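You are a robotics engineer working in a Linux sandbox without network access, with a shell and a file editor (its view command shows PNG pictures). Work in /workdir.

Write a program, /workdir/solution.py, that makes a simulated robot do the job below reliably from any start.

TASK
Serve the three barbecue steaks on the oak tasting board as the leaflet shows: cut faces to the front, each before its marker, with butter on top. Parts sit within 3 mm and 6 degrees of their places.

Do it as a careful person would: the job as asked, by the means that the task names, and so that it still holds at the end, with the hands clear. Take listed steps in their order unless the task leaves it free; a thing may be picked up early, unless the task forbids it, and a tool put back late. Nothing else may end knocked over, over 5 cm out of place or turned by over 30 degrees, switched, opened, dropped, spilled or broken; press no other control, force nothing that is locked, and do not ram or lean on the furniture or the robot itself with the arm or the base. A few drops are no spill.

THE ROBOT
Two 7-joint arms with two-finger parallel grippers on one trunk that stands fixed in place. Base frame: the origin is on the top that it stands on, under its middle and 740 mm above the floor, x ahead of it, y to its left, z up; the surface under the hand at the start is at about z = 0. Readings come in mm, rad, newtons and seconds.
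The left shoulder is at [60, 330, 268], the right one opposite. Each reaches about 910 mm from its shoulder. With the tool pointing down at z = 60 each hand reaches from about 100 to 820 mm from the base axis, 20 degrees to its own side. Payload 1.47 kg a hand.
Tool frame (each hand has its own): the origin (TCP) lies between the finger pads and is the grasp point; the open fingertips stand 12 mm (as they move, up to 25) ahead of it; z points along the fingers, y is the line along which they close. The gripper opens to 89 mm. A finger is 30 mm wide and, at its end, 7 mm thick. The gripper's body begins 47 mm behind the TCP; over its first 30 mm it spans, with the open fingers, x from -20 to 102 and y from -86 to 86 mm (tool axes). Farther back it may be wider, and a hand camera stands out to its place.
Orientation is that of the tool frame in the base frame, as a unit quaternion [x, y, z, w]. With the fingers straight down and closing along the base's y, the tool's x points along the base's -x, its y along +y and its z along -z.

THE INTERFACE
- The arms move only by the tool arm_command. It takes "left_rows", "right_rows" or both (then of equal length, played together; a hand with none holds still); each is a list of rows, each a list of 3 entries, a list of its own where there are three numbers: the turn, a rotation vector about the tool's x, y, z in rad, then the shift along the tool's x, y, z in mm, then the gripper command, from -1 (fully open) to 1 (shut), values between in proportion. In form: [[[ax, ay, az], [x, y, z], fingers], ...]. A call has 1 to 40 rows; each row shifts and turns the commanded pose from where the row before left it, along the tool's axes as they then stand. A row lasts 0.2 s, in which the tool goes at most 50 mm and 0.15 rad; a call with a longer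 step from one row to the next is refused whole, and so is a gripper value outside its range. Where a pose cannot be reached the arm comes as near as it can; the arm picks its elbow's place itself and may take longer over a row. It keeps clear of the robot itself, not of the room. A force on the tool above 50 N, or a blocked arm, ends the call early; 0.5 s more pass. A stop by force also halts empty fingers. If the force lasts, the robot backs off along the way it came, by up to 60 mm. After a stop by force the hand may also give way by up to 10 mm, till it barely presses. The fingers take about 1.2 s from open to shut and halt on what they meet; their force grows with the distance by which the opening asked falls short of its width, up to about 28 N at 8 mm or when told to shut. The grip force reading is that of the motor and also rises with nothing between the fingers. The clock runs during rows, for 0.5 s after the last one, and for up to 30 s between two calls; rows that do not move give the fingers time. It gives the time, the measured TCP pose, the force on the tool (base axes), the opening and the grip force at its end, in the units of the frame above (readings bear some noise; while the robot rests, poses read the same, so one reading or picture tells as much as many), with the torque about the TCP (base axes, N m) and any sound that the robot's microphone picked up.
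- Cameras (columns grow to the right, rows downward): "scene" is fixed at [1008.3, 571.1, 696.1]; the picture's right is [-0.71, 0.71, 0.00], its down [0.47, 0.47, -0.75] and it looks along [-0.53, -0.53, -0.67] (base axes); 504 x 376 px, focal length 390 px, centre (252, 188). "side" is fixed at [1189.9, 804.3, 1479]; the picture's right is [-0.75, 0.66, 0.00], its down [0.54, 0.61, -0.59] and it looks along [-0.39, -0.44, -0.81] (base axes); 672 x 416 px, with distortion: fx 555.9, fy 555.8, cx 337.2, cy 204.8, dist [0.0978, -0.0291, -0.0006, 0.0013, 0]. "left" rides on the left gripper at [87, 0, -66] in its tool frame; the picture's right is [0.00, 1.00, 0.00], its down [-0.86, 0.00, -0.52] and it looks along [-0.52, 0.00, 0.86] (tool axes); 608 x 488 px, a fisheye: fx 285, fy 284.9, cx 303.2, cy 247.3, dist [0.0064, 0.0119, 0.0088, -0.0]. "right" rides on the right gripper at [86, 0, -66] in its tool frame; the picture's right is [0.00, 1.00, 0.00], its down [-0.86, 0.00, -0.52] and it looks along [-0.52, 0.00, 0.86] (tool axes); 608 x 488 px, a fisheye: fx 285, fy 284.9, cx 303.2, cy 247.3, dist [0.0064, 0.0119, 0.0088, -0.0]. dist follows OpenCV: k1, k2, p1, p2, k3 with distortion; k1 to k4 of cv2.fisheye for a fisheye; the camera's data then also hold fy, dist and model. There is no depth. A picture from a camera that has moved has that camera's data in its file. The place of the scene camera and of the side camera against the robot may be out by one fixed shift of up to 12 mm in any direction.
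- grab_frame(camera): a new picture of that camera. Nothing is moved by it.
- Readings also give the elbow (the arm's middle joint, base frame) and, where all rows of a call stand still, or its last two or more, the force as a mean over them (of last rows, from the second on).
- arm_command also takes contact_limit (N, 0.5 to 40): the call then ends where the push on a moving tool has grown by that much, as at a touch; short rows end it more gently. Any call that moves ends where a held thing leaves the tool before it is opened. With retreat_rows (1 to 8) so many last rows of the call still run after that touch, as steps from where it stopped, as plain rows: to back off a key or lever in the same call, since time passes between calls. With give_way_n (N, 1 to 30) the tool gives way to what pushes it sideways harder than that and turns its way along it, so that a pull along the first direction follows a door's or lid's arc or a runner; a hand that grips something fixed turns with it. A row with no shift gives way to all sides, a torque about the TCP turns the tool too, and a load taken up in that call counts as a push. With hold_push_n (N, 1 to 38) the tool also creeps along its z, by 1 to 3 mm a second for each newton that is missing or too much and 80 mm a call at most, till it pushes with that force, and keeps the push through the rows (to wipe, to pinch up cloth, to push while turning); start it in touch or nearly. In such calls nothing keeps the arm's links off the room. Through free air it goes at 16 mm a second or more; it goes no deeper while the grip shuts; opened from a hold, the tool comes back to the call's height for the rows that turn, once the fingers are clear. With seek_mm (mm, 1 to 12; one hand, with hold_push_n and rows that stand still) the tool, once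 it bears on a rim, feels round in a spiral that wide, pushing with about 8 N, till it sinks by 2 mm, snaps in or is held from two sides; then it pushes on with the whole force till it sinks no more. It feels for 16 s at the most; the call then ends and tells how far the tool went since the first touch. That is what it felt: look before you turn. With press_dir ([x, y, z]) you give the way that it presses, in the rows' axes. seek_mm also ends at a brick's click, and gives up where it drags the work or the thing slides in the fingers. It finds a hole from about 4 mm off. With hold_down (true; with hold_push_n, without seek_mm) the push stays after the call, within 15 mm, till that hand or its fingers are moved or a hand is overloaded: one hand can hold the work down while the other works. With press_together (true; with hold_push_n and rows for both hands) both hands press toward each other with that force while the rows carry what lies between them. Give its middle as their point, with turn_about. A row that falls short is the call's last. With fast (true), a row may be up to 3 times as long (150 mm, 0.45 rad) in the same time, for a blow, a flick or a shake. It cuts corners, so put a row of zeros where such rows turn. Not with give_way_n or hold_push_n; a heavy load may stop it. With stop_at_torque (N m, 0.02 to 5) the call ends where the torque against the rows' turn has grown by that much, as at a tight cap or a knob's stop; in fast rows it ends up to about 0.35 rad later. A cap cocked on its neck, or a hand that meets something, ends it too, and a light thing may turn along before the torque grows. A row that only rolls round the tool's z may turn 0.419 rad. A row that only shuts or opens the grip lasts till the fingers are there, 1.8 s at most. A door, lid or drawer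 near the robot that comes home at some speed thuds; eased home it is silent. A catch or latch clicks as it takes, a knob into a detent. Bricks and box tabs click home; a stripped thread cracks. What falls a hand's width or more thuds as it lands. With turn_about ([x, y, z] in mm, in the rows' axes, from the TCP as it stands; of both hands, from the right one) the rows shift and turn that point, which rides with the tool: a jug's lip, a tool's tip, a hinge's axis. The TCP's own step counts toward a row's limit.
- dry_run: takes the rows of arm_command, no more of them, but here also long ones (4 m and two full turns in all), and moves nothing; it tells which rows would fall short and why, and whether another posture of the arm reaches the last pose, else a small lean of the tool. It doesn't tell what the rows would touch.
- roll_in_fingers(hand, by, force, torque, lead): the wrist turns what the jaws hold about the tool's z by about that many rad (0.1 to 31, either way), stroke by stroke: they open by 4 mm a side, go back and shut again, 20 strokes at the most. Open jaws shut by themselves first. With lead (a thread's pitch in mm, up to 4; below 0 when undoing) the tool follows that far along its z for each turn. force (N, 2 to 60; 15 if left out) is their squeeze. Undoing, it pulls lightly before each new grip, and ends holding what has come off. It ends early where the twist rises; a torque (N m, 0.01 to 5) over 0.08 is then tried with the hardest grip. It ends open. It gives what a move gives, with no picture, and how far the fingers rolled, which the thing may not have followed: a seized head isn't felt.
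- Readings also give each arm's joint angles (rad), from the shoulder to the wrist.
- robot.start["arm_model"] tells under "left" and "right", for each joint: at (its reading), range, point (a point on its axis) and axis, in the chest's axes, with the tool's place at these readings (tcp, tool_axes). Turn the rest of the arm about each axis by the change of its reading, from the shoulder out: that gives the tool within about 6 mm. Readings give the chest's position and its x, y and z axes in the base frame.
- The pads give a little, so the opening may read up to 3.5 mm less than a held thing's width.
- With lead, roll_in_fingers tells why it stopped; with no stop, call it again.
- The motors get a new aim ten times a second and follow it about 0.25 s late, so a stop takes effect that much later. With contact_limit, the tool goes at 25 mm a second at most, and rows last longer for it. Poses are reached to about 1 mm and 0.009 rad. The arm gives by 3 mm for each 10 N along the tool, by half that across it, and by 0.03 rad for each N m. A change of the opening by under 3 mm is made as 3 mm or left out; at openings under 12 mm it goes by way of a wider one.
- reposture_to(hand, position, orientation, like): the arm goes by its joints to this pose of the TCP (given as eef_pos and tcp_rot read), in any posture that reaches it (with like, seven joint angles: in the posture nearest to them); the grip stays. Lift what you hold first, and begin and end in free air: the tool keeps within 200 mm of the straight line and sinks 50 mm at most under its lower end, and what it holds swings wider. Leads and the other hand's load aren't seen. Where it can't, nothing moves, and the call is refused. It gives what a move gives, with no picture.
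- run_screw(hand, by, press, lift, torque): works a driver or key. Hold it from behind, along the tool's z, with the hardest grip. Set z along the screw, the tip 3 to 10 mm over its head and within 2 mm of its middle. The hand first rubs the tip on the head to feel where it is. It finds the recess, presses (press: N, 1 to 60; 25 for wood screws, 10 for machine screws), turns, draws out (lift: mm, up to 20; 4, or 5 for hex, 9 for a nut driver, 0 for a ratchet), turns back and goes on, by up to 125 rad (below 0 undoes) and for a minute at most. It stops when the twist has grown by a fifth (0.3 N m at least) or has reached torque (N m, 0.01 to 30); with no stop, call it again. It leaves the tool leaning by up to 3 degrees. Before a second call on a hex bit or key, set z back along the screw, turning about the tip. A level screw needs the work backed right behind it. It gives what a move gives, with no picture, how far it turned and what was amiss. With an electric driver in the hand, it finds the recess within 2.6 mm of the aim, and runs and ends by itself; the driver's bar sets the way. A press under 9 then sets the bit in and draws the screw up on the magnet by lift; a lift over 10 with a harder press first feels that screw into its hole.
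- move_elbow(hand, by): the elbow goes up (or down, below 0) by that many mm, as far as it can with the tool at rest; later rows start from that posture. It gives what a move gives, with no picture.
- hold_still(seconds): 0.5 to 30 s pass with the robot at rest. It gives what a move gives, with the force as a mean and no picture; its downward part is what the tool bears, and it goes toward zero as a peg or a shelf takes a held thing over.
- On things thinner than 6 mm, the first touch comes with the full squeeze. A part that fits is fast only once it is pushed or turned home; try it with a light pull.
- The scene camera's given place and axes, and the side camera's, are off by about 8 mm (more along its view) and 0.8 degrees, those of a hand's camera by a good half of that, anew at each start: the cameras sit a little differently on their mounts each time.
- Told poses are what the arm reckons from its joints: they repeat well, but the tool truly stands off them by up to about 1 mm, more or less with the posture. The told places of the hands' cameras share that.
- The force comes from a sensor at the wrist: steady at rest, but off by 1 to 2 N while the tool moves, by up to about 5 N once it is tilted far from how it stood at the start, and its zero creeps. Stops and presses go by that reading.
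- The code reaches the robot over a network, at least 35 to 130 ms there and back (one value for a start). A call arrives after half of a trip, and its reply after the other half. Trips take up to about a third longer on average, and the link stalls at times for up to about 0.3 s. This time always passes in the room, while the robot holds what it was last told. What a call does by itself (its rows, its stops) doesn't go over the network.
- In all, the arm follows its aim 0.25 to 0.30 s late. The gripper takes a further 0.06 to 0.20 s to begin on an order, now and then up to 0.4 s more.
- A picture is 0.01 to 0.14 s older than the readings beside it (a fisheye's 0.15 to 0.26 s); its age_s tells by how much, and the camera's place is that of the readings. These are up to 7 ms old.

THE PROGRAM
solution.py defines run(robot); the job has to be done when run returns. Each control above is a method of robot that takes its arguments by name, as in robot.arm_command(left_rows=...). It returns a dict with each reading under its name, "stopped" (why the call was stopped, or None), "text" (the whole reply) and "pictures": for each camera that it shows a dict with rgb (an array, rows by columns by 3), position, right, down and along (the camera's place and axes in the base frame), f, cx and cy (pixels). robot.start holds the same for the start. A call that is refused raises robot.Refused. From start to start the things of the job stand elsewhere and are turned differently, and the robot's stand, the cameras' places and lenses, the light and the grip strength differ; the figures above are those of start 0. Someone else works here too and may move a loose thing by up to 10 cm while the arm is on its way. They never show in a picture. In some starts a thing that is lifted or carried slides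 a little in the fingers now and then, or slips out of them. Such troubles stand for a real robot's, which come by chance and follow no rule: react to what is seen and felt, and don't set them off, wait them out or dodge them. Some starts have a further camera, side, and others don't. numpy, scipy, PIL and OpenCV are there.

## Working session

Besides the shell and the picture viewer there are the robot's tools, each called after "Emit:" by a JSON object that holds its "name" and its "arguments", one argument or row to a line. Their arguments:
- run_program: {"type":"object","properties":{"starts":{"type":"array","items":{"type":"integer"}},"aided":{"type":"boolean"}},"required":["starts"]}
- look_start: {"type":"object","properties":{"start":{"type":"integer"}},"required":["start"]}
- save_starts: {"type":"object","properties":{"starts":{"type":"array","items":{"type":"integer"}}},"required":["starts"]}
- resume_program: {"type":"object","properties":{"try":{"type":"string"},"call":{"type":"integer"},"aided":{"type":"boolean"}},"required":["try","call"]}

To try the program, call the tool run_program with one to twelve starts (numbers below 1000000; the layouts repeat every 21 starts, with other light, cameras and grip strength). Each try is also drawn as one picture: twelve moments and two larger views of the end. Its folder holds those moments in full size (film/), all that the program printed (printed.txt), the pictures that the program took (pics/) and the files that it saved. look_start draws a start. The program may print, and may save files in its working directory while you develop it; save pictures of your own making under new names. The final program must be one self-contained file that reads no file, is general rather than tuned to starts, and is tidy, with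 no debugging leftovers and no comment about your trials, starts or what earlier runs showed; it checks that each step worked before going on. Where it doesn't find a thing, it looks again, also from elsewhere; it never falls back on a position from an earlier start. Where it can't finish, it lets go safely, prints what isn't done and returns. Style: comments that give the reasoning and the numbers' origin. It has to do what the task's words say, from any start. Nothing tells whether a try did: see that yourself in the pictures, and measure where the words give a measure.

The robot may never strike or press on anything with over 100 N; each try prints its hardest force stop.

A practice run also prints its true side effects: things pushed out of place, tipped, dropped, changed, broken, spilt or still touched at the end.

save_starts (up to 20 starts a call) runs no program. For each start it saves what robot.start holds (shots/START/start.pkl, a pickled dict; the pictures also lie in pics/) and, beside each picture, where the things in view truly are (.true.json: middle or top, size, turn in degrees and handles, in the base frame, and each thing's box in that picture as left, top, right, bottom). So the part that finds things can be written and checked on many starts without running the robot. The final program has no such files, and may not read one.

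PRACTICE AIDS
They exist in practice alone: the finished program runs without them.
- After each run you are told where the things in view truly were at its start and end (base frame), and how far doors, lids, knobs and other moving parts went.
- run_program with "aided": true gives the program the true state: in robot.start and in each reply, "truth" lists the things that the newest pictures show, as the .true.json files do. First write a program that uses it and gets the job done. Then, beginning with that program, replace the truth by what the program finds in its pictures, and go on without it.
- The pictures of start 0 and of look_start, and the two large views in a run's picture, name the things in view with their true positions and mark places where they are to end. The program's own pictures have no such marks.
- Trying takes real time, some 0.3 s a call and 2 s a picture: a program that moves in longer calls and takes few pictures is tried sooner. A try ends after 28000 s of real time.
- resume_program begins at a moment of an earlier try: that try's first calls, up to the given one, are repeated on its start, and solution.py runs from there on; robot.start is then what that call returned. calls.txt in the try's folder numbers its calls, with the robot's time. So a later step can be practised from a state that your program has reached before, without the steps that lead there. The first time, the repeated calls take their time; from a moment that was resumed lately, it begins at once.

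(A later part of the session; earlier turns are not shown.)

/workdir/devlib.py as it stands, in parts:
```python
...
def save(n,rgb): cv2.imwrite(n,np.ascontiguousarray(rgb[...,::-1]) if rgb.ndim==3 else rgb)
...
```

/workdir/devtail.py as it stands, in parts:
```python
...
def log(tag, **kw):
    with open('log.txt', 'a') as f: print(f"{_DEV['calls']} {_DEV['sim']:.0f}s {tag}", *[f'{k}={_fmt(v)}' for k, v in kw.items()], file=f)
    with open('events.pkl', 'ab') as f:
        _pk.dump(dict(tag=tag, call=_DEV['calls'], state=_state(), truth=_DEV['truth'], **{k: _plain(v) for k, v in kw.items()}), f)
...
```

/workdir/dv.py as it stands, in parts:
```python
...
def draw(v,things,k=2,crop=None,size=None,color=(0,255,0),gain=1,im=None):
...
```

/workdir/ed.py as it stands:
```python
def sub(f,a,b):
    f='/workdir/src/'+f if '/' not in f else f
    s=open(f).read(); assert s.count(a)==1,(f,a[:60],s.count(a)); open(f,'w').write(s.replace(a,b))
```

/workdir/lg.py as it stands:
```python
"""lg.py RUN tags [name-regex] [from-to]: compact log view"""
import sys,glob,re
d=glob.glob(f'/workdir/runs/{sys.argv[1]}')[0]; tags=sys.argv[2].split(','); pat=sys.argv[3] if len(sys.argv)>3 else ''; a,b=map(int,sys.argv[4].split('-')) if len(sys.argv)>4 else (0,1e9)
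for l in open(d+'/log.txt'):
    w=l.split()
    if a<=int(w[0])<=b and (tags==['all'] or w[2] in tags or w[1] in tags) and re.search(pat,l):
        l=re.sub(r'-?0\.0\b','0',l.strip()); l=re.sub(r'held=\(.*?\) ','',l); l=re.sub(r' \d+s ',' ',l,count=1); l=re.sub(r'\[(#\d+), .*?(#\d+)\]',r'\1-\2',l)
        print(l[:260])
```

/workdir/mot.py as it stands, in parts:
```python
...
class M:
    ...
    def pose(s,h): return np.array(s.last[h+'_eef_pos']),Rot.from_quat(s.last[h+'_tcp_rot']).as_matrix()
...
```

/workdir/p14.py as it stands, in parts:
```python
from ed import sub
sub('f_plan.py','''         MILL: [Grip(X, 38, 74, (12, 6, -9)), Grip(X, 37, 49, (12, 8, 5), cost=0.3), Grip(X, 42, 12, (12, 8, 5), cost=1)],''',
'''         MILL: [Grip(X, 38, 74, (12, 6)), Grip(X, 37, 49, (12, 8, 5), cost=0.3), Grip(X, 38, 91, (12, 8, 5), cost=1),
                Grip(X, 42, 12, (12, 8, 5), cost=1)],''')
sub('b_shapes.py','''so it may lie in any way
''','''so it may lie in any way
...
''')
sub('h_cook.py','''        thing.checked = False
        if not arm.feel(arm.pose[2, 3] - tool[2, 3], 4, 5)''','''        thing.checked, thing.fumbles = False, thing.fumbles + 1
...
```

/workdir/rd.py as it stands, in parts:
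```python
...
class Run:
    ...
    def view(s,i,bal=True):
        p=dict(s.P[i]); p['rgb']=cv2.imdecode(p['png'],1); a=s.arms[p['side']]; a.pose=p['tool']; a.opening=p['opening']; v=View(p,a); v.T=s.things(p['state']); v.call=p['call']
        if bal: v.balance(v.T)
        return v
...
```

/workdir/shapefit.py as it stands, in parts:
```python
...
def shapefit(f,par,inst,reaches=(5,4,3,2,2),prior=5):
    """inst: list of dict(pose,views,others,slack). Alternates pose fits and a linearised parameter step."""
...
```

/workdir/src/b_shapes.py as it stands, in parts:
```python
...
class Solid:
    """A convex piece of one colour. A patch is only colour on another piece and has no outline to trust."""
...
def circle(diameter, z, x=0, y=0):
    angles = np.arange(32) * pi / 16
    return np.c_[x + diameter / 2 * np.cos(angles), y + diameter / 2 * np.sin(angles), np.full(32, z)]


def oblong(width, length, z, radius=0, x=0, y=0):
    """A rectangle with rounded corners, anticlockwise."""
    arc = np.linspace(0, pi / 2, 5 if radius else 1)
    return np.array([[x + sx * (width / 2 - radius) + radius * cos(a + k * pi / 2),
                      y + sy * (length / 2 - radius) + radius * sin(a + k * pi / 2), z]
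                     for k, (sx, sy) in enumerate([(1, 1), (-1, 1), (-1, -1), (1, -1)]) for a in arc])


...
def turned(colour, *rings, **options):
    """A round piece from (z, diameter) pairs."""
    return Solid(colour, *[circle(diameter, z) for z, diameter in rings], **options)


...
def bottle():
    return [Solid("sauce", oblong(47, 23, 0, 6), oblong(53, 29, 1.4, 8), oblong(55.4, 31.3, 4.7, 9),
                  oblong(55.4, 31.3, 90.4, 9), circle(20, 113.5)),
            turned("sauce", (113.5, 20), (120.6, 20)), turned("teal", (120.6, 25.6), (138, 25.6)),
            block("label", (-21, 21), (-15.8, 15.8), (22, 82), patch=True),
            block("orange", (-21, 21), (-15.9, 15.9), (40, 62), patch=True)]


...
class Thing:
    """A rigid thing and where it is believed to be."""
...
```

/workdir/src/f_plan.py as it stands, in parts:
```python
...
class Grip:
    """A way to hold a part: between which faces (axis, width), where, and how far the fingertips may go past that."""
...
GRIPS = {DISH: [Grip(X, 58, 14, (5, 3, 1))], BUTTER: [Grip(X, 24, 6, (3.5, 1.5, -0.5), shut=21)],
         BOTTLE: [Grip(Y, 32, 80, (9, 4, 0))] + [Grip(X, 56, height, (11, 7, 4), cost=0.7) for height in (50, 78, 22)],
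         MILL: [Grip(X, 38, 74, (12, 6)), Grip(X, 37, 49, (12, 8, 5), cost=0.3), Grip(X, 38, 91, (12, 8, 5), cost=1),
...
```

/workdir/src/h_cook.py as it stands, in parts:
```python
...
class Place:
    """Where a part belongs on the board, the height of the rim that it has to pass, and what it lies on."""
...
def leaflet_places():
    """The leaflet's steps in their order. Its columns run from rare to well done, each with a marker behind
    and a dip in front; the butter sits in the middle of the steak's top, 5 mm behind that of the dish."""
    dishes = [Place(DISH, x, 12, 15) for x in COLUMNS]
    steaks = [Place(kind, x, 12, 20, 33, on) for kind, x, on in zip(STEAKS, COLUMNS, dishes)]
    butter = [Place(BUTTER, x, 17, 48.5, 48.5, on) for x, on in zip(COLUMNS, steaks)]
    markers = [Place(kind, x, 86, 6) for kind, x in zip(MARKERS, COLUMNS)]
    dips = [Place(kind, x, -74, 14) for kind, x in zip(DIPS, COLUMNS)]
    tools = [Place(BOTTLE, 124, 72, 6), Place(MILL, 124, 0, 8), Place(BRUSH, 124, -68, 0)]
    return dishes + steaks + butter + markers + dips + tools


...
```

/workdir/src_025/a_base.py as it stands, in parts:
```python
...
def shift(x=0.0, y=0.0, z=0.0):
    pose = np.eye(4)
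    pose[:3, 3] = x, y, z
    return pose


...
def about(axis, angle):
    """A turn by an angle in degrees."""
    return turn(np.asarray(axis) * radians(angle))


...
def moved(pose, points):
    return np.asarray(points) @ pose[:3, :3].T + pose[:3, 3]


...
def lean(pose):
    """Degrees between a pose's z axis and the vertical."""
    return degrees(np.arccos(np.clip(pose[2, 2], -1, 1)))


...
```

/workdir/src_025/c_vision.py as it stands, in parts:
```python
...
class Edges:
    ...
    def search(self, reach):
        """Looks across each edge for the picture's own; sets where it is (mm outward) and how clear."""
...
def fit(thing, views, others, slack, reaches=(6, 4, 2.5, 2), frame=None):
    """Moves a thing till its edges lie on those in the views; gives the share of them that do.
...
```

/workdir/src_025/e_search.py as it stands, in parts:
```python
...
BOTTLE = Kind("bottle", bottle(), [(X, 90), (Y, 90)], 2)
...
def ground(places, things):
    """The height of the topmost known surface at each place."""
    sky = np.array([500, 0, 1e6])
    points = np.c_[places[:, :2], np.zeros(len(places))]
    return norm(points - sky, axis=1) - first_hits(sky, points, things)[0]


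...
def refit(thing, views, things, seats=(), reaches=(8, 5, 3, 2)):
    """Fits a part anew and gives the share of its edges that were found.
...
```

```bash
cd /workdir && for s in 42 45 47 49; do echo == $s; python lg.py 026_start$s inject,find,grip,sought,trouble,REPLY | tail -n +2 | grep -v "injected drop\|slipped out" | sed -E 's/ lost=\[\]//; s/views=.*//; s/miss=.*opening/o/; s/squeeze.*//; s/thing=//' | cut -c1-150; done
```

```text
== 42
76 grip barbecue dip@([609.1 -346.3 8.7][0 0 -26.2]) o=43.90 
83 inject barbecue dip@([598.9 -337.4 62.3][-27.2 18.8 -97.7])
102 find found=[barbecue dip@([600.7 -336.6 8.7][0 0 41.4])] 
137 grip barbecue dip@([600.5 -336.6 8.7][0 0 -57.7]) o=43.60 
150 sought left=0.00 force=[0.2 -7.5 7.9] off=[-8.4 -2.4 0]
167 grip chili dip@([624.3 -240 8.9][0 0 48.3]) o=43.90 
195 grip horseradish dip@([657.1 -419.0 8.5][0 0 15.5]) o=43.20 
228 grip bottle@([340.9 173.8 -3.2][-1.4 1.8 -77.2]) o=32.40 
235 inject bottle@([364.4 174.8 66.4][-7.7 -9.7 100.8])
254 find found=[bottle@([363.4 164.2 -3.6][0 -0.1 101.2])] 
281 grip bottle@([359.8 163.3 -3.5][-1.2 0.8 -73.9]) o=32.00 
325 grip mill@([357.4 386.6 0][0 0 137.4]) o=38.00 
332 inject mill@([403.9 292.6 108.3][-5.1 -39.8 -111.4])
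350 find found=[mill@([380 321.6 21.7][71.1 -69.6 -69.0])] 
378 grip mill@([379.6 320.9 22.5][71.3 -69.8 -68.9]) o=37.60 
411 grip mill@([583.0 641.7 21.2][91.0 -0.2 -0.2]) o=37.60 
448 grip brush@([424.7 399.7 8.6][-0.1 0.3 -70.2]) o=22.30 
455 inject brush@([476.4 345.8 104.3][18.6 -18.0 -88.8])
477 find found=[brush@([464.6 360.9 15.0][75.7 -52.4 -54.7])] 
501 grip brush@([464.9 360.3 15.0][75.7 -52.4 -54.7]) o=22.90 
== 45
87 grip barbecue dip@([625.0 -320.2 8.8][0 0 -73.4]) o=43.20 
94 inject barbecue dip@([615.3 -176.2 73.0][2.4 -19.9 -87.6])
112 find found=[barbecue dip@([625.9 -173.7 17.4][66.8 28.1 57.5])] 
134 grip barbecue dip@([626.2 -174.3 16.6][56.7 37.6 42.6]) o=43.20 
169 grip chili dip@([599.9 -248.2 8.5][0 0 90]) o=43.60 
206 grip horseradish dip@([675.0 -475.4 0][0 0 1.3]) o=43.20 
242 grip bottle@([419.7 222.6 5.5][0.3 0.1 -147.0]) o=32.00 
249 inject bottle@([439.6 200.6 75.9][18.8 -13.2 -161.0])
267 find found=[bottle@([445.3 204.6 5.1][-0.1 -0.2 10.1])] 
302 grip bottle@([444.5 205.0 5.7][-0.2 0 -170.7]) o=32.00 
335 grip mill@([651.1 414.7 9.0][0 0 77.5]) o=38.20 
342 inject mill@([567.7 235.4 105.5][22.4 1.2 -98.0])
357 find found=[mill@([679.9 190.1 33.5][99.2 95.4 111.6])] 
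389 grip mill@([679.6 189.2 32.9][97.8 95.3 113.7]) o=37.40 
418 grip mill@([550.7 632.2 21.2][88.7 24.1 23.6]) o=37.40 
447 grip brush@([433.7 396.0 7.5][-0.1 0.2 -96.8]) o=22.30 
454 inject brush@([516.6 285.9 108.3][15.8 -33.2 -90.5])
469 find found=[brush@([483.7 305.6 15.3][60.6 -69.0 -53.2])] 
505 grip brush@([482.6 304.9 15.3][50.3 -74.7 -41.3]) o=22.70 
== 47
89 grip barbecue dip@([615.7 -408.3 9.7][0 0 -57.8]) o=43.60 
96 inject barbecue dip@([615.3 -339.6 94.7][6.6 -28.0 -96.0])
111 find found=[barbecue dip@([664.8 -370.8 24.7][63.3 34.8 -16.1])] 
139 grip barbecue dip@([665.2 -370.8 26.2][62.1 34.5 -16.1]) o=43.60 
170 grip chili dip@([637.5 -337.8 9.8][0 0 71.9]) o=43.60 
206 grip horseradish dip@([673.4 -511.8 9.3][0 0 -87.3]) o=43.60 
246 grip bottle@([359.2 71.0 -3.8][-0.1 0.1 -12.0]) o=32.00 
253 inject bottle@([373.2 47.0 71.3][2.1 24.1 150.9])
268 find found=[bottle@([381.3 53.1 -3.9][-0.3 0 140.8])] 
303 grip bottle@([382.4 57.1 -3.4][1.9 -0.3 -42.7]) o=32.40 
336 grip mill@([462.5 208.4 9.0][0 0 52.9]) o=38.00 
343 inject mill@([479.7 187.2 76.1][5.7 -21.5 -111.5])
358 find found=[mill@([472.0 190.4 9.0][0 0 34.3])] 
386 grip mill@([472.2 189.6 9.0][0 0 34.8]) o=38.00 
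419 grip brush@([424.8 300.1 7.8][0.1 0.2 -73.9]) o=22.40 
426 inject brush@([469.2 263.1 107.1][12.7 -30.5 -89.4])
445 find found=[brush@([418.1 154.2 7.7][65.4 -68.0 -50.7])] 
480 grip brush@([420.6 160.6 18.3][77.0 -62.0 -58.3]) o=12.00 
508 grip brush@([547.8 540.4 6.0][90.9 0 47.4]) o=22.80 
== 49
128 find found=[white tray@([554.9 309.2 -0.1][-0.1 0.1 90]), brush@([449.8 389.1 7.8][0.1 0.1 -108.7])] 
141 grip barbecue dip@([604.1 -345.6 8.5][0 0 64.8]) o=43.50 
148 inject barbecue dip@([593.3 -333.1 79.1][3.9 -27.6 -95.5])
163 find found=[barbecue dip@([597.1 -338.6 8.5][0 0 124.7])] 
181 trouble text=the barbecue dip is not where it was
193 find found=[barbecue dip@([624.5 -385.3 8.4][0 0 -177.6])] 
214 grip barbecue dip@([624.0 -384.9 8.4][0 0 64.3]) o=44.00 
243 grip chili dip@([634.4 -275.8 8.5][0 0 20.2]) o=44.00 
272 grip horseradish dip@([690.6 -395.8 5.6][15.5 16.0 90.6]) o=43.20 
313 grip bottle@([344.2 276.9 0][0 0 -35.0]) o=32.00 
320 inject bottle@([453.5 232.8 79.9][-19.5 -33.0 159.2])
337 find found=[bottle@([452.5 224.8 5.5][-0.1 0 161.3])] 
370 grip bottle@([451.8 225.5 4.8][0.3 0.2 -20.1]) o=32.00 
394 grip mill@([437.7 314.9 8.6][0 0 165.3]) o=37.50 
401 inject mill@([454.3 304.7 74.3][13.6 6.0 -65.7])
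424 find found=[mill@([452.9 307.9 8.6][0 0 -152.2])] 
453 grip mill@([453.3 307.4 8.6][0 0 33.3]) o=37.50 
489 grip brush@([449.3 389.5 7.5][-0.1 0.6 -108.4]) o=22.50 
496 inject brush@([549.8 138.9 129.0][-10.6 -17.9 -99.8])
513 find found=[brush@([551.7 181.3 43.6][-21.5 -117.6 -125.9])] 
548 grip brush@([551.8 181.5 41.6][-24.2 -114.3 -125.0]) o=22.80 
```

View /workdir/runs/026_start45/film.png

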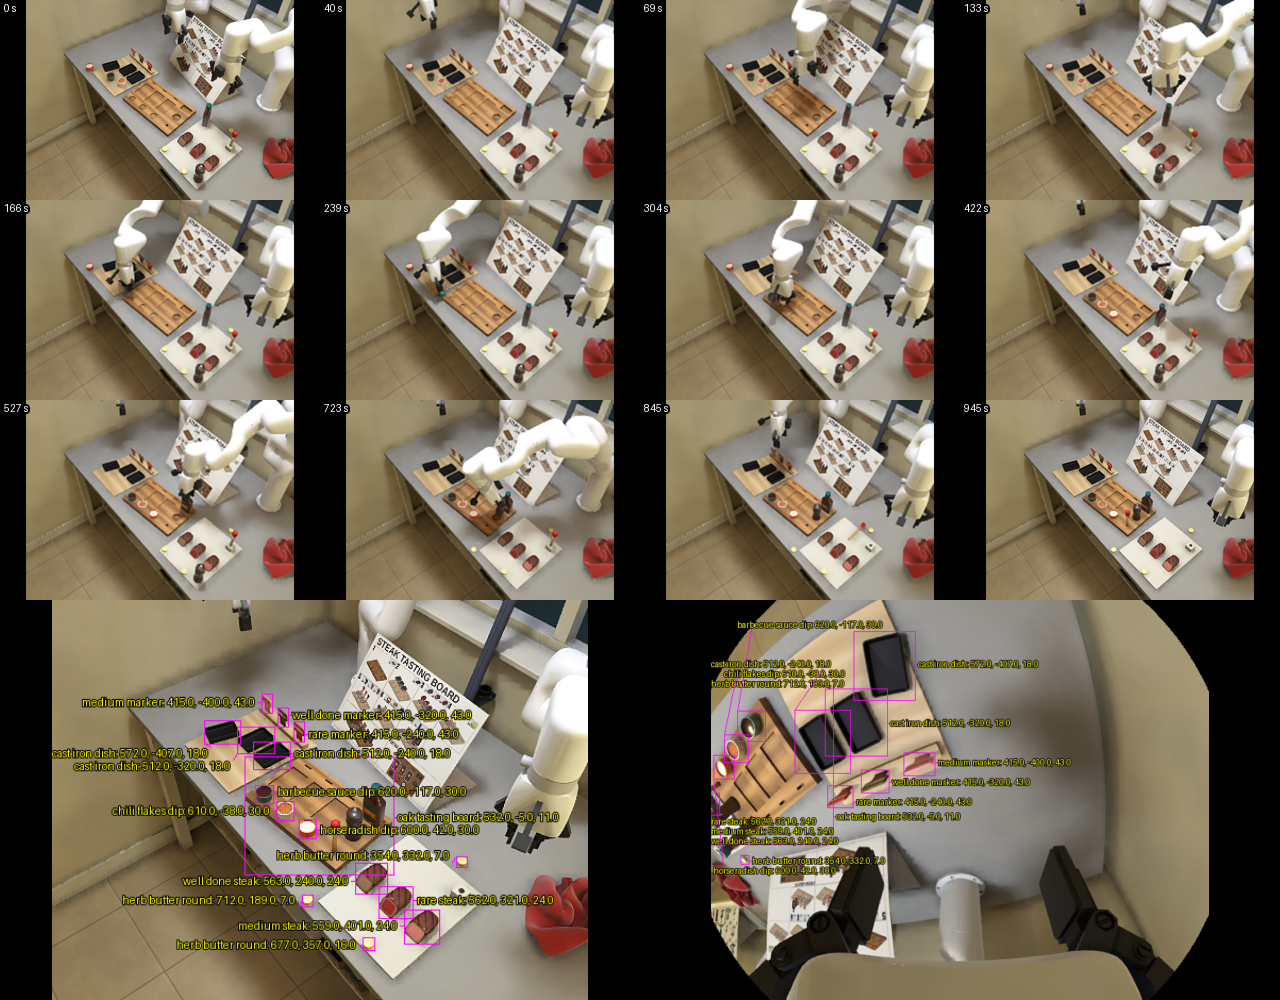

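```bash
cd /workdir && export OMP_NUM_THREADS=1 OPENBLAS_NUM_THREADS=1 && python - <<'E'
import glob,re
for d in sorted(glob.glob('runs/025*')+glob.glob('runs/026*')):
    L=open(d+'/log.txt').read().splitlines(); cur=None; s=''
    for l in L:
        if ' grip ' in l:
            cur=re.search(r'thing=(.*?)@',l).group(1)
            if cur=='bottle': s+=' | z0='+re.search(r'@\(\[(.*?)\]',l).group(1).split()[2]
        if cur=='bottle' and (' felt ' in l or ' pressed ' in l or ' sought ' in l): s+=' '+l.split()[2]+' '+l.split()[3]
        if cur=='bottle' and ' examine thing=bottle' in l: s+=' '+re.search(r'marks=\[.*?\]',l).group(0)+re.search(r'at=\(\[.*?\]',l).group(0)
    print(d[5:],s)
E
python lg.py 026_start42 examine bottle | cut -c1-250
```

```text
025_start51  | z0=6.1 felt left=10.35 pressed left=10.25 sought left=-1.93 marks=[0.60]at=([123.4 72.8 5.2]
025_start52  | z0=-2.7 felt left=-8.51 marks=[0.56]at=([122.6 72.3 5.6]
025_start53  | z0=-3.0 felt left=10.60 pressed left=10.20 sought left=-1.58 marks=[0.58]at=([123.5 72.9 5.3]
025_start55  | z0=5.6 felt left=-0.41 marks=[0.59]at=([123.8 72.9 5.6]
025_start56  | z0=5.7 felt left=-0.11 marks=[0.63]at=([123.3 72.7 5.6]
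025_start58  | z0=-2.9 felt left=11.48 pressed left=10.68 sought left=-1.32 marks=[0.67]at=([123.4 72.4 5.5]
025_start60  | z0=6.1 felt left=-0.59 marks=[0.59]at=([123.9 71.8 5.2]
025_start61  | z0=-0.0 felt left=13.64 pressed left=1.05 marks=[0.60]at=([123.2 72.1 5.4]
026_start42  | z0=-3.2 marks=[0.64, 0.68]at=([145.8 141.3 -3.1] | z0=-3.5 felt left=-0.85 marks=[0.63]at=([122.6 72.6 5.5]
026_start45  | z0=5.5 marks=[0.59, 0.69]at=([220.0 61.1 6.7] | z0=5.7 felt left=2.09 pressed left=2.08 marks=[0.62]at=([123.3 72.7 5.8]
026_start47  | z0=-3.8 marks=[0.71, 0.74]at=([147.4 151.8 -2.2] | z0=-3.4 felt left=10.94 pressed left=-1.16 marks=[0.62]at=([123.4 72.2 6.0]
026_start49  | z0=-0.0 marks=[0.75, 0.76]at=([10.9 240.8 5.1] | z0=4.8 felt left=-0.64 marks=[0.69]at=([124.1 71.9 5.0]
221 examine thing=bottle@([340.9 173.8 -3.2][-1.4 1.8 -77.2]) marks=[0.72, 0.72] odds=[1.38, 0.98] change=[4.60, 2.63] at=([156.7 159.3 -3.2][0.5 2.9 -163.9]) views=#41-#42 names=[1.13]
276 examine thing=bottle@([359.8 163.3 -3.5][-1.2 0.8 -73.9]) marks=[0.64, 0.68] odds=[1.19, 0.63] change=[1.97, 5.13] at=([145.8 141.3 -3.1][-0.3 2.0 -160.3]) views=#51-#52 names=[0.87]
303 examine thing=bottle@([426.7 136.0 4.9][-0.3 0.7 86.3]) marks=[0.63] odds=[-0.05, 1.41] change=[0.71, 0.85] at=([122.6 72.6 5.5][0.4 0.7 -0.1]) views=#54-#55 names=[0.60]
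533 examine thing=bottle@([428.2 137.5 5.4][0 -0.3 86.2]) marks=[0.56] odds=[1.05, -0.03, 0.86] change=[0.96, 1.10] at=([124.5 71.4 5.3][-0.2 -0.2 -0.1]) views=#93-#95 names=[0.60]
```

```bash
cd /workdir && export OMP_NUM_THREADS=1 && cat > t53.py <<'E'
from rd import *
out=[]
for rn,call,z in (('026_start42',221,0),('026_start45',None,8.8),('026_start47',None,0)):
    R=Run(rn); e=[e for e in R.E if e['tag']=='examine' and e['thing'][0]=='bottle'][0]; V=[R.view(i) for i in e['views']]
    t=Thing('bottle',BOTTLE,e['thing'][1]); O=[x for x in V[0].T if x.name!='bottle']
    for v in V:
        out.append(cv2.addWeighted(draw(v,[],4,t,520,gain=1.6),.55,draw(v,[t],4,t,520,gain=1.6),.45,0))
save('v/bot_a.png',np.vstack([np.hstack(out[0::2]),np.hstack(out[1::2])]))
E
python t53.py; sed -n 1,60p shapefit.py
```

```text
exec(open('/workdir/dv.py').read())
def shapefit(f,par,inst,reaches=(5,4,3,2,2),prior=5):
    """inst: list of dict(pose,views,others,slack). Alternates pose fits and a linearised parameter step."""
    keys=list(par); p=np.array([par[k] for k in keys],float); p0=p.copy()
    for reach in reaches:
        S=Shape(f(*p)); D=[Shape(f(*(p+.3*e))) for e in np.eye(len(p))]; J=[];r=[];w=[]; n=len(p)+6*len(inst); H=np.zeros((n,n)); H[:len(p),:len(p)]=np.eye(len(p))/prior**2
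        for i,I in enumerate(inst):
            t=Thing('x',S,I['pose']); sl=np.r_[I['slack'][:3],np.radians(I['slack'][3:])]; o=len(p)+6*i; H[o:o+6,o:o+6]=np.diag(1/sl**2)
            for v in I['views']:
                e=Edges(t,v,I['others'])
                if not len(e.points): continue
                e.search(reach); L=moved(inv(t.pose),e.points); N=e.normals@t.pose[:3,:3]; j=np.zeros((len(L),n))
                for k,d in enumerate(D):
                    # displacement of the nearest edge of the changed shape
                    A=np.vstack([s.edges for s in d.bulk]); a,b=A[:,0],A[:,1]; u=np.clip(((L[:,None]-a)*(b-a)).sum(2)/((b-a)**2).sum(1),0,1)
                    q=a+u[...,None]*(b-a)-L[:,None]; m=norm(q,axis=2).argmin(1); j[:,k]=(q[np.arange(len(L)),m]*N).sum(1)/.3
                j[:,o:o+3]=e.normals; j[:,o+3:o+6]=np.cross(e.points-t.centre,e.normals)
                J.append(j*e.scale[:,None]); r.append(e.found*e.scale); w.append(e.weight)
        J,r,w=np.vstack(J),np.concatenate(r),np.concatenate(w); x=np.zeros(n)
        for width in(reach,reach/2,reach/4,reach/4):
            m=r-J@x; tr=w/(1+(m/width)**2); x=np.linalg.solve(J.T*tr@J+H,J.T*tr@r)
        p+=x[:len(p)]
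        for i,I in enumerate(inst):
            d=x[len(p)+6*i:][:6]; c=moved(I['pose'],S.middle); I['pose']=shift(*c+d[:3])@turn(d[3:])@shift(*-c)@I['pose']
    print({k:round(float(a),1) for k,a in zip(keys,p)},'share',np.mean(w*np.exp(-m**2)).round(2))
    return Shape(f(*p))
```

View /workdir/v/bot_a.png

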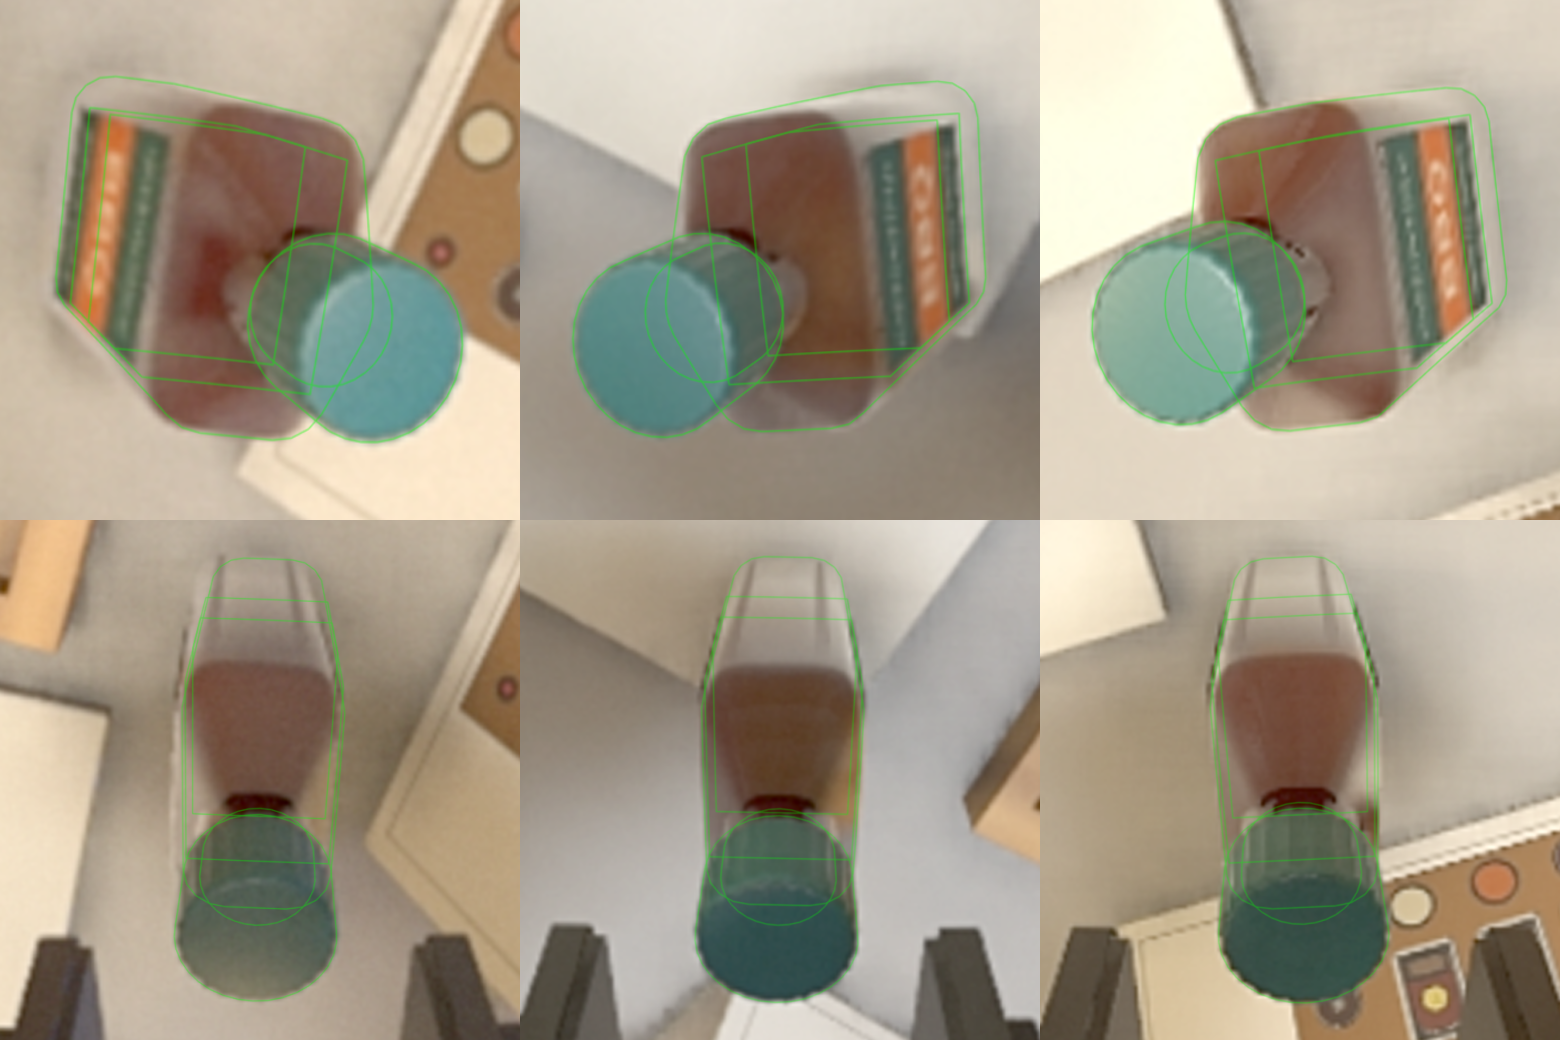

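```bash
cd /workdir && export OMP_NUM_THREADS=1 OPENBLAS_NUM_THREADS=1 && cat > t54.py <<'E'
from rd import *
src=open('shapefit.py').read().split('\n',1)[1]; exec(src)
def f(w,d,sh,nk,nd,c0,c1,cd):
    return [Solid("sauce", oblong(w-8.4, d-8.3, 0, 6), oblong(w-2.4, d-2.3, 1.4, 8), oblong(w, d, 4.7, 9), oblong(w, d, sh, 9), circle(nd, nk)),
            turned("sauce", (nk, nd), (c0, nd)), turned("teal", (c0, cd), (c1, cd))]
par=dict(w=55.4,d=31.3,sh=90.4,nk=113.5,nd=20,c0=120.6,c1=138,cd=25.6)
stand,lying,seated=[],[],[]
for d in sorted(glob.glob('runs/025*')+glob.glob('runs/026*')+glob.glob('runs/017*')+glob.glob('runs/016*')):
    R=Run(d[5:])
    for e in [e for e in R.E if e['tag']=='examine' and e['thing'][0]=='bottle'][:4]:
        V=[R.view(i) for i in e['views']]; O=[x for x in V[0].T if x.name!='bottle']; P=e['thing'][1].copy()
        if lean(P)<8:
            inpocket=norm(e['at'][:2,3]-[124,72])<5
            top=moved(P,[0,0,110]); yaw=degrees(atan2(P[1,0],P[0,0])); lv=ground(top[None],O)[0]
            if inpocket: seated.append(dict(pose=P,views=V,others=O,slack=(3,3,5,.3,.3,4),lv=lv)); continue
            if lv<12: stand.append(dict(pose=shift(*top[:2],lv)@about(Z,yaw),views=V,others=O,slack=(3,3,.02,.02,.02,4)))
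        elif abs(lean(P)-90)<3: lying.append(dict(pose=P,views=V,others=O,slack=(3,3,3,3,3,4)))
print(len(stand),len(lying),len(seated))
S=shapefit(f,par,[dict(I) for I in stand],(8,6,5,4,3,2,2))
shapefit(f,par,[dict(I) for I in lying],(6,5,4,3,2,2))
S=shapefit(f,par,[dict(I) for I in stand+lying],(8,6,5,4,3,2,2))
z=[]
for I in seated:
    t=Thing('x',S,I['pose']); sh=fit(t,I['views'],I['others'],(3,3,5,1,1,4),(6,4,3,2)); z.append((t.pose[2,3]-I['lv']+22,sh))
print(np.array(z).T)
E
python t54.py
```

```text
24 12 24
{'w': 54.7, 'd': 29.5, 'sh': 88.8, 'nk': 117.5, 'nd': 25.4, 'c0': 117.2, 'c1': 135.3, 'cd': 25.0} share 0.59
{'w': 54.5, 'd': 33.2, 'sh': 87.2, 'nk': 109.6, 'nd': 21.2, 'c0': 117.6, 'c1': 134.6, 'cd': 25.6} share 0.66
{'w': 55.0, 'd': 30.5, 'sh': 88.4, 'nk': 106.7, 'nd': 25.0, 'c0': 117.4, 'c1': 135.3, 'cd': 25.0} share 0.59
[[7.3  8.48 8.21 8.04 8.77 8.59 8.37 7.55 8.12 7.84 8.11 8.46 7.49 8.6  7.83 8.56 7.96 8.11 7.75 8.66 8.48 8.91 8.48 8.13]
 [0.51 0.58 0.5  0.49 0.58 0.62 0.58 0.58 0.53 0.45 0.57 0.61 0.56 0.56 0.49 0.6  0.56 0.57 0.54 0.56 0.47 0.57 0.56 0.59]]
```

```bash
cd /workdir && export OMP_NUM_THREADS=1 OPENBLAS_NUM_THREADS=1 && python - <<'E'
from ed import sub
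sub('b_shapes.py','''                  oblong(55.4, 31.3, 90.4, 9), circle(20, 113.5)),
            turned("sauce", (113.5, 20), (120.6, 20)), turned("teal", (120.6, 25.6), (138, 25.6)),''','''                  oblong(55.4, 31.3, 87.8, 9), circle(21, 110)),
            turned("sauce", (110, 21), (117.4, 21)), turned("teal", (117.4, 25.1), (135.2, 25.1)),''')
sub('h_cook.py','Place(BOTTLE, 124, 72, 6)','Place(BOTTLE, 124, 72, 8)')
sub('f_plan.py','Grip(Y, 32, 80, (9, 4, 0))] + [Grip(X, 56, height, (11, 7, 4), cost=0.7) for height in (50, 78, 22)]','Grip(Y, 32, 77, (9, 4, 0))] + [Grip(X, 56, height, (11, 7, 4), cost=0.7) for height in (49, 76, 22)]')
E
cat > t55.py <<'E'
from rd import *
out=[]; n=0
for d in sorted(glob.glob('runs/025*')+glob.glob('runs/026*')+glob.glob('runs/017*')+glob.glob('runs/016*')):
    R=Run(d[5:]); s=''
    for e in [e for e in R.E if e['tag']=='examine' and e['thing'][0]=='bottle'][:4]:
        V=[R.view(i) for i in e['views']]; O=[x for x in V[0].T if x.name!='bottle']; P=e['thing'][1].copy(); B=[t for t in O if t.name=='board'][0]
        t=Thing('bottle',BOTTLE,P); sh=refit(t,V,O+[t],[(B.pose@shift(124,72,8),True)]); s+=f" | {sh:.2f} z{t.pose[2,3]:.1f} l{lean(t.pose):.1f}"
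        if lean(P)>60 and n<2:
            n+=1
            for v in V: out.append(cv2.addWeighted(draw(v,[],4,t,390,gain=1.6),.55,draw(v,[t],4,t,390,gain=1.6),.45,0))
    print(d[5:],s)
save('v/bot_b.png',np.hstack(out[:4]))
E
python t55.py
```

```text
016_start15  | 0.57 z15.7 l90.0 | 0.50 z7.7 l0.6
016_start4  | 0.50 z-0.0 l0.0 | 0.56 z7.7 l0.8
016_start7  | 0.53 z-0.0 l0.0 | 0.48 z8.0 l0.4
016_start8  | 0.64 z16.1 l89.7 | 0.65 z15.7 l90.0 | 0.64 z15.7 l90.0 | 0.60 z15.7 l90.0
017_start12  | 0.61 z16.9 l89.7 | 0.56 z16.9 l89.9 | 0.58 z15.7 l90.0 | 0.47 z8.4 l0.4
017_start17  | 0.61 z15.7 l90.0 | 0.56 z16.8 l89.8 | 0.62 z15.7 l90.0 | 0.63 z15.7 l90.0
017_start2  | 0.55 z-0.0 l0.0 | 0.53 z8.2 l0.4
017_start20  | 0.55 z8.9 l0.0 | 0.52 z7.3 l0.1
017_start5  | 0.51 z-0.0 l0.0 | 0.47 z7.6 l0.6
017_start6  | 0.48 z9.3 l0.0 | 0.47 z0.0 l0.0 | 0.47 z-0.0 l0.0 | 0.51 z7.8 l0.2
025_start51  | 0.44 z9.5 l0.0 | 0.48 z7.7 l0.6 | 0.41 z8.0 l0.4
025_start52  | 0.49 z0.0 l0.0 | 0.47 z8.1 l0.8
025_start53  | 0.52 z0.0 l0.0 | 0.50 z7.8 l0.6
025_start55  | 0.54 z8.7 l0.0 | 0.50 z7.2 l0.7
025_start56  | 0.53 z8.8 l0.0 | 0.50 z8.0 l0.5 | 0.44 z8.1 l0.1
025_start58  | 0.52 z0.0 l0.0 | 0.54 z7.4 l0.6
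025_start60  | 0.49 z9.0 l0.0 | 0.50 z8.1 l0.0
025_start61  | 0.50 z0.0 l0.0 | 0.51 z7.7 l0.8 | 0.46 z7.9 l1.3
026_start42  | 0.52 z-0.0 l0.0 | 0.47 z-0.0 l0.0 | 0.51 z7.8 l0.8 | 0.44 z8.3 l0.3
026_start45  | 0.53 z9.4 l0.0 | 0.52 z9.4 l0.0 | 0.50 z7.5 l0.8
026_start47  | 0.48 z-0.0 l0.0 | 0.46 z-0.0 l0.0 | 0.47 z7.4 l0.4
026_start49  | 0.54 z0.0 l0.0 | 0.50 z8.8 l0.0 | 0.52 z7.6 l0.1
```

View /workdir/v/bot_b.png

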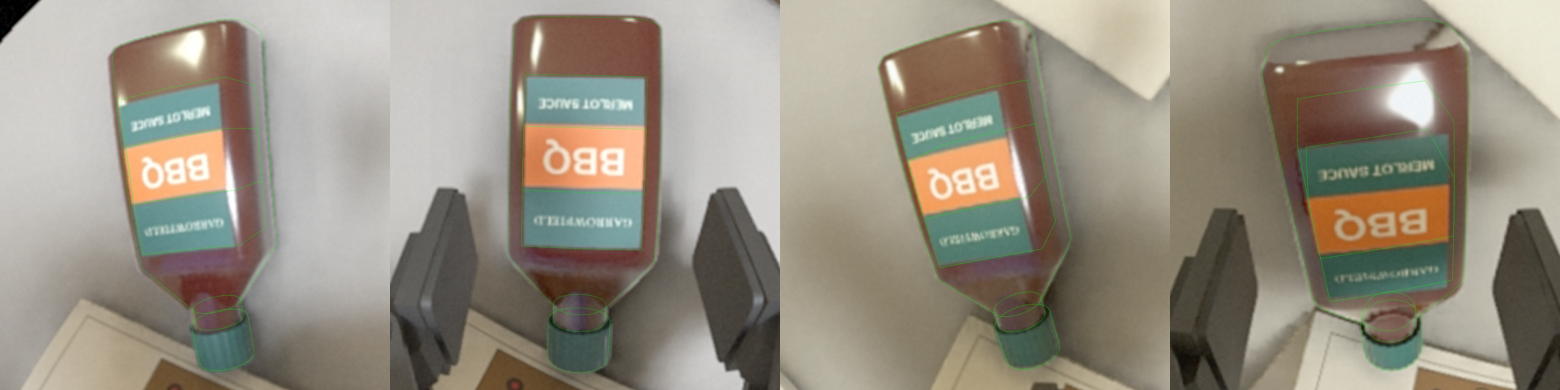

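```bash
cd /workdir && ls && wc -l src/* && cat drop.json && cat build.py
```

```text
build.py
cal1.py
cal2.py
ck.py
colfit.py
d1.py
devlib.py
devtail.py
drop.json
drop_m.json
drop_off.json
drop_s.json
dv.py
e1.py
e2.py
e3.py
e4.py
ed.py
kin.py
lg.py
mock.py
mot.py
o1.txt
o2.txt
p1.py
p10.py
p11.py
p12.py
p13.py
p14.py
p2.py
p3.py
p4.py
p5.py
p6.py
p7.py
p8.py
p9.py
pics
prof.out
rd.py
runs
s1.py
shapefit.py
shots
solution.py
src
src_019
src_025
start0
sv.py
t1.py
t10.py
t11.py
t12.py
t13.py
t14.py
t15.py
t2.py
t20.py
t21.py
t22.py
t23.py
t24.py
t3.py
t30.py
t31.py
t32.py
t33.py
t34.py
t35.py
t36.py
t37.py
t38.py
t39.py
t4.py
t40.py
t41.py
t42.py
t43.py
t44.py
t45.py
t46.py
t47.py
t48.py
t5.py
t50.py
t51.py
t52.py
t53.py
t54.py
t55.py
t6.py
t7.py
t8.py
t9.py
v
    87 src/a_base.py
    70 src/a_colours.py
   245 src/b_shapes.py
   238 src/c_vision.py
   233 src/d_arm.py
   260 src/e_search.py
   253 src/f_plan.py
   258 src/g_scout.py
   377 src/h_cook.py
  2021 total
{"only":["dip","bottle","mill","brush"],"drop":["brush","bottle","mill","barbecue dip"],"at":[0.1,0.8],"tilt":[10,35],"lift":10}
"""build.py dev|final: joins src/*.py into solution.py; final drops the log(...) statements."""
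import sys,glob,ast
src=''.join(open(f).read() for f in sorted(glob.glob('/workdir/src/*.py')))
if sys.argv[1]=='dev': src+=open('/workdir/devtail.py').read()
else:
    drop=set()
    for n in ast.walk(ast.parse(src)):
        if isinstance(n,ast.Expr) and isinstance(n.value,ast.Call) and getattr(n.value.func,'id','')=='log': drop|=set(range(n.lineno,n.end_lineno+1))
    src=''.join(l for i,l in enumerate(src.splitlines(True),1) if i not in drop and not l.rstrip().endswith('# dev'))
compile(src,'solution.py','exec'); open('/workdir/solution.py','w').write(src); print(len(src.splitlines()),'lines')
```

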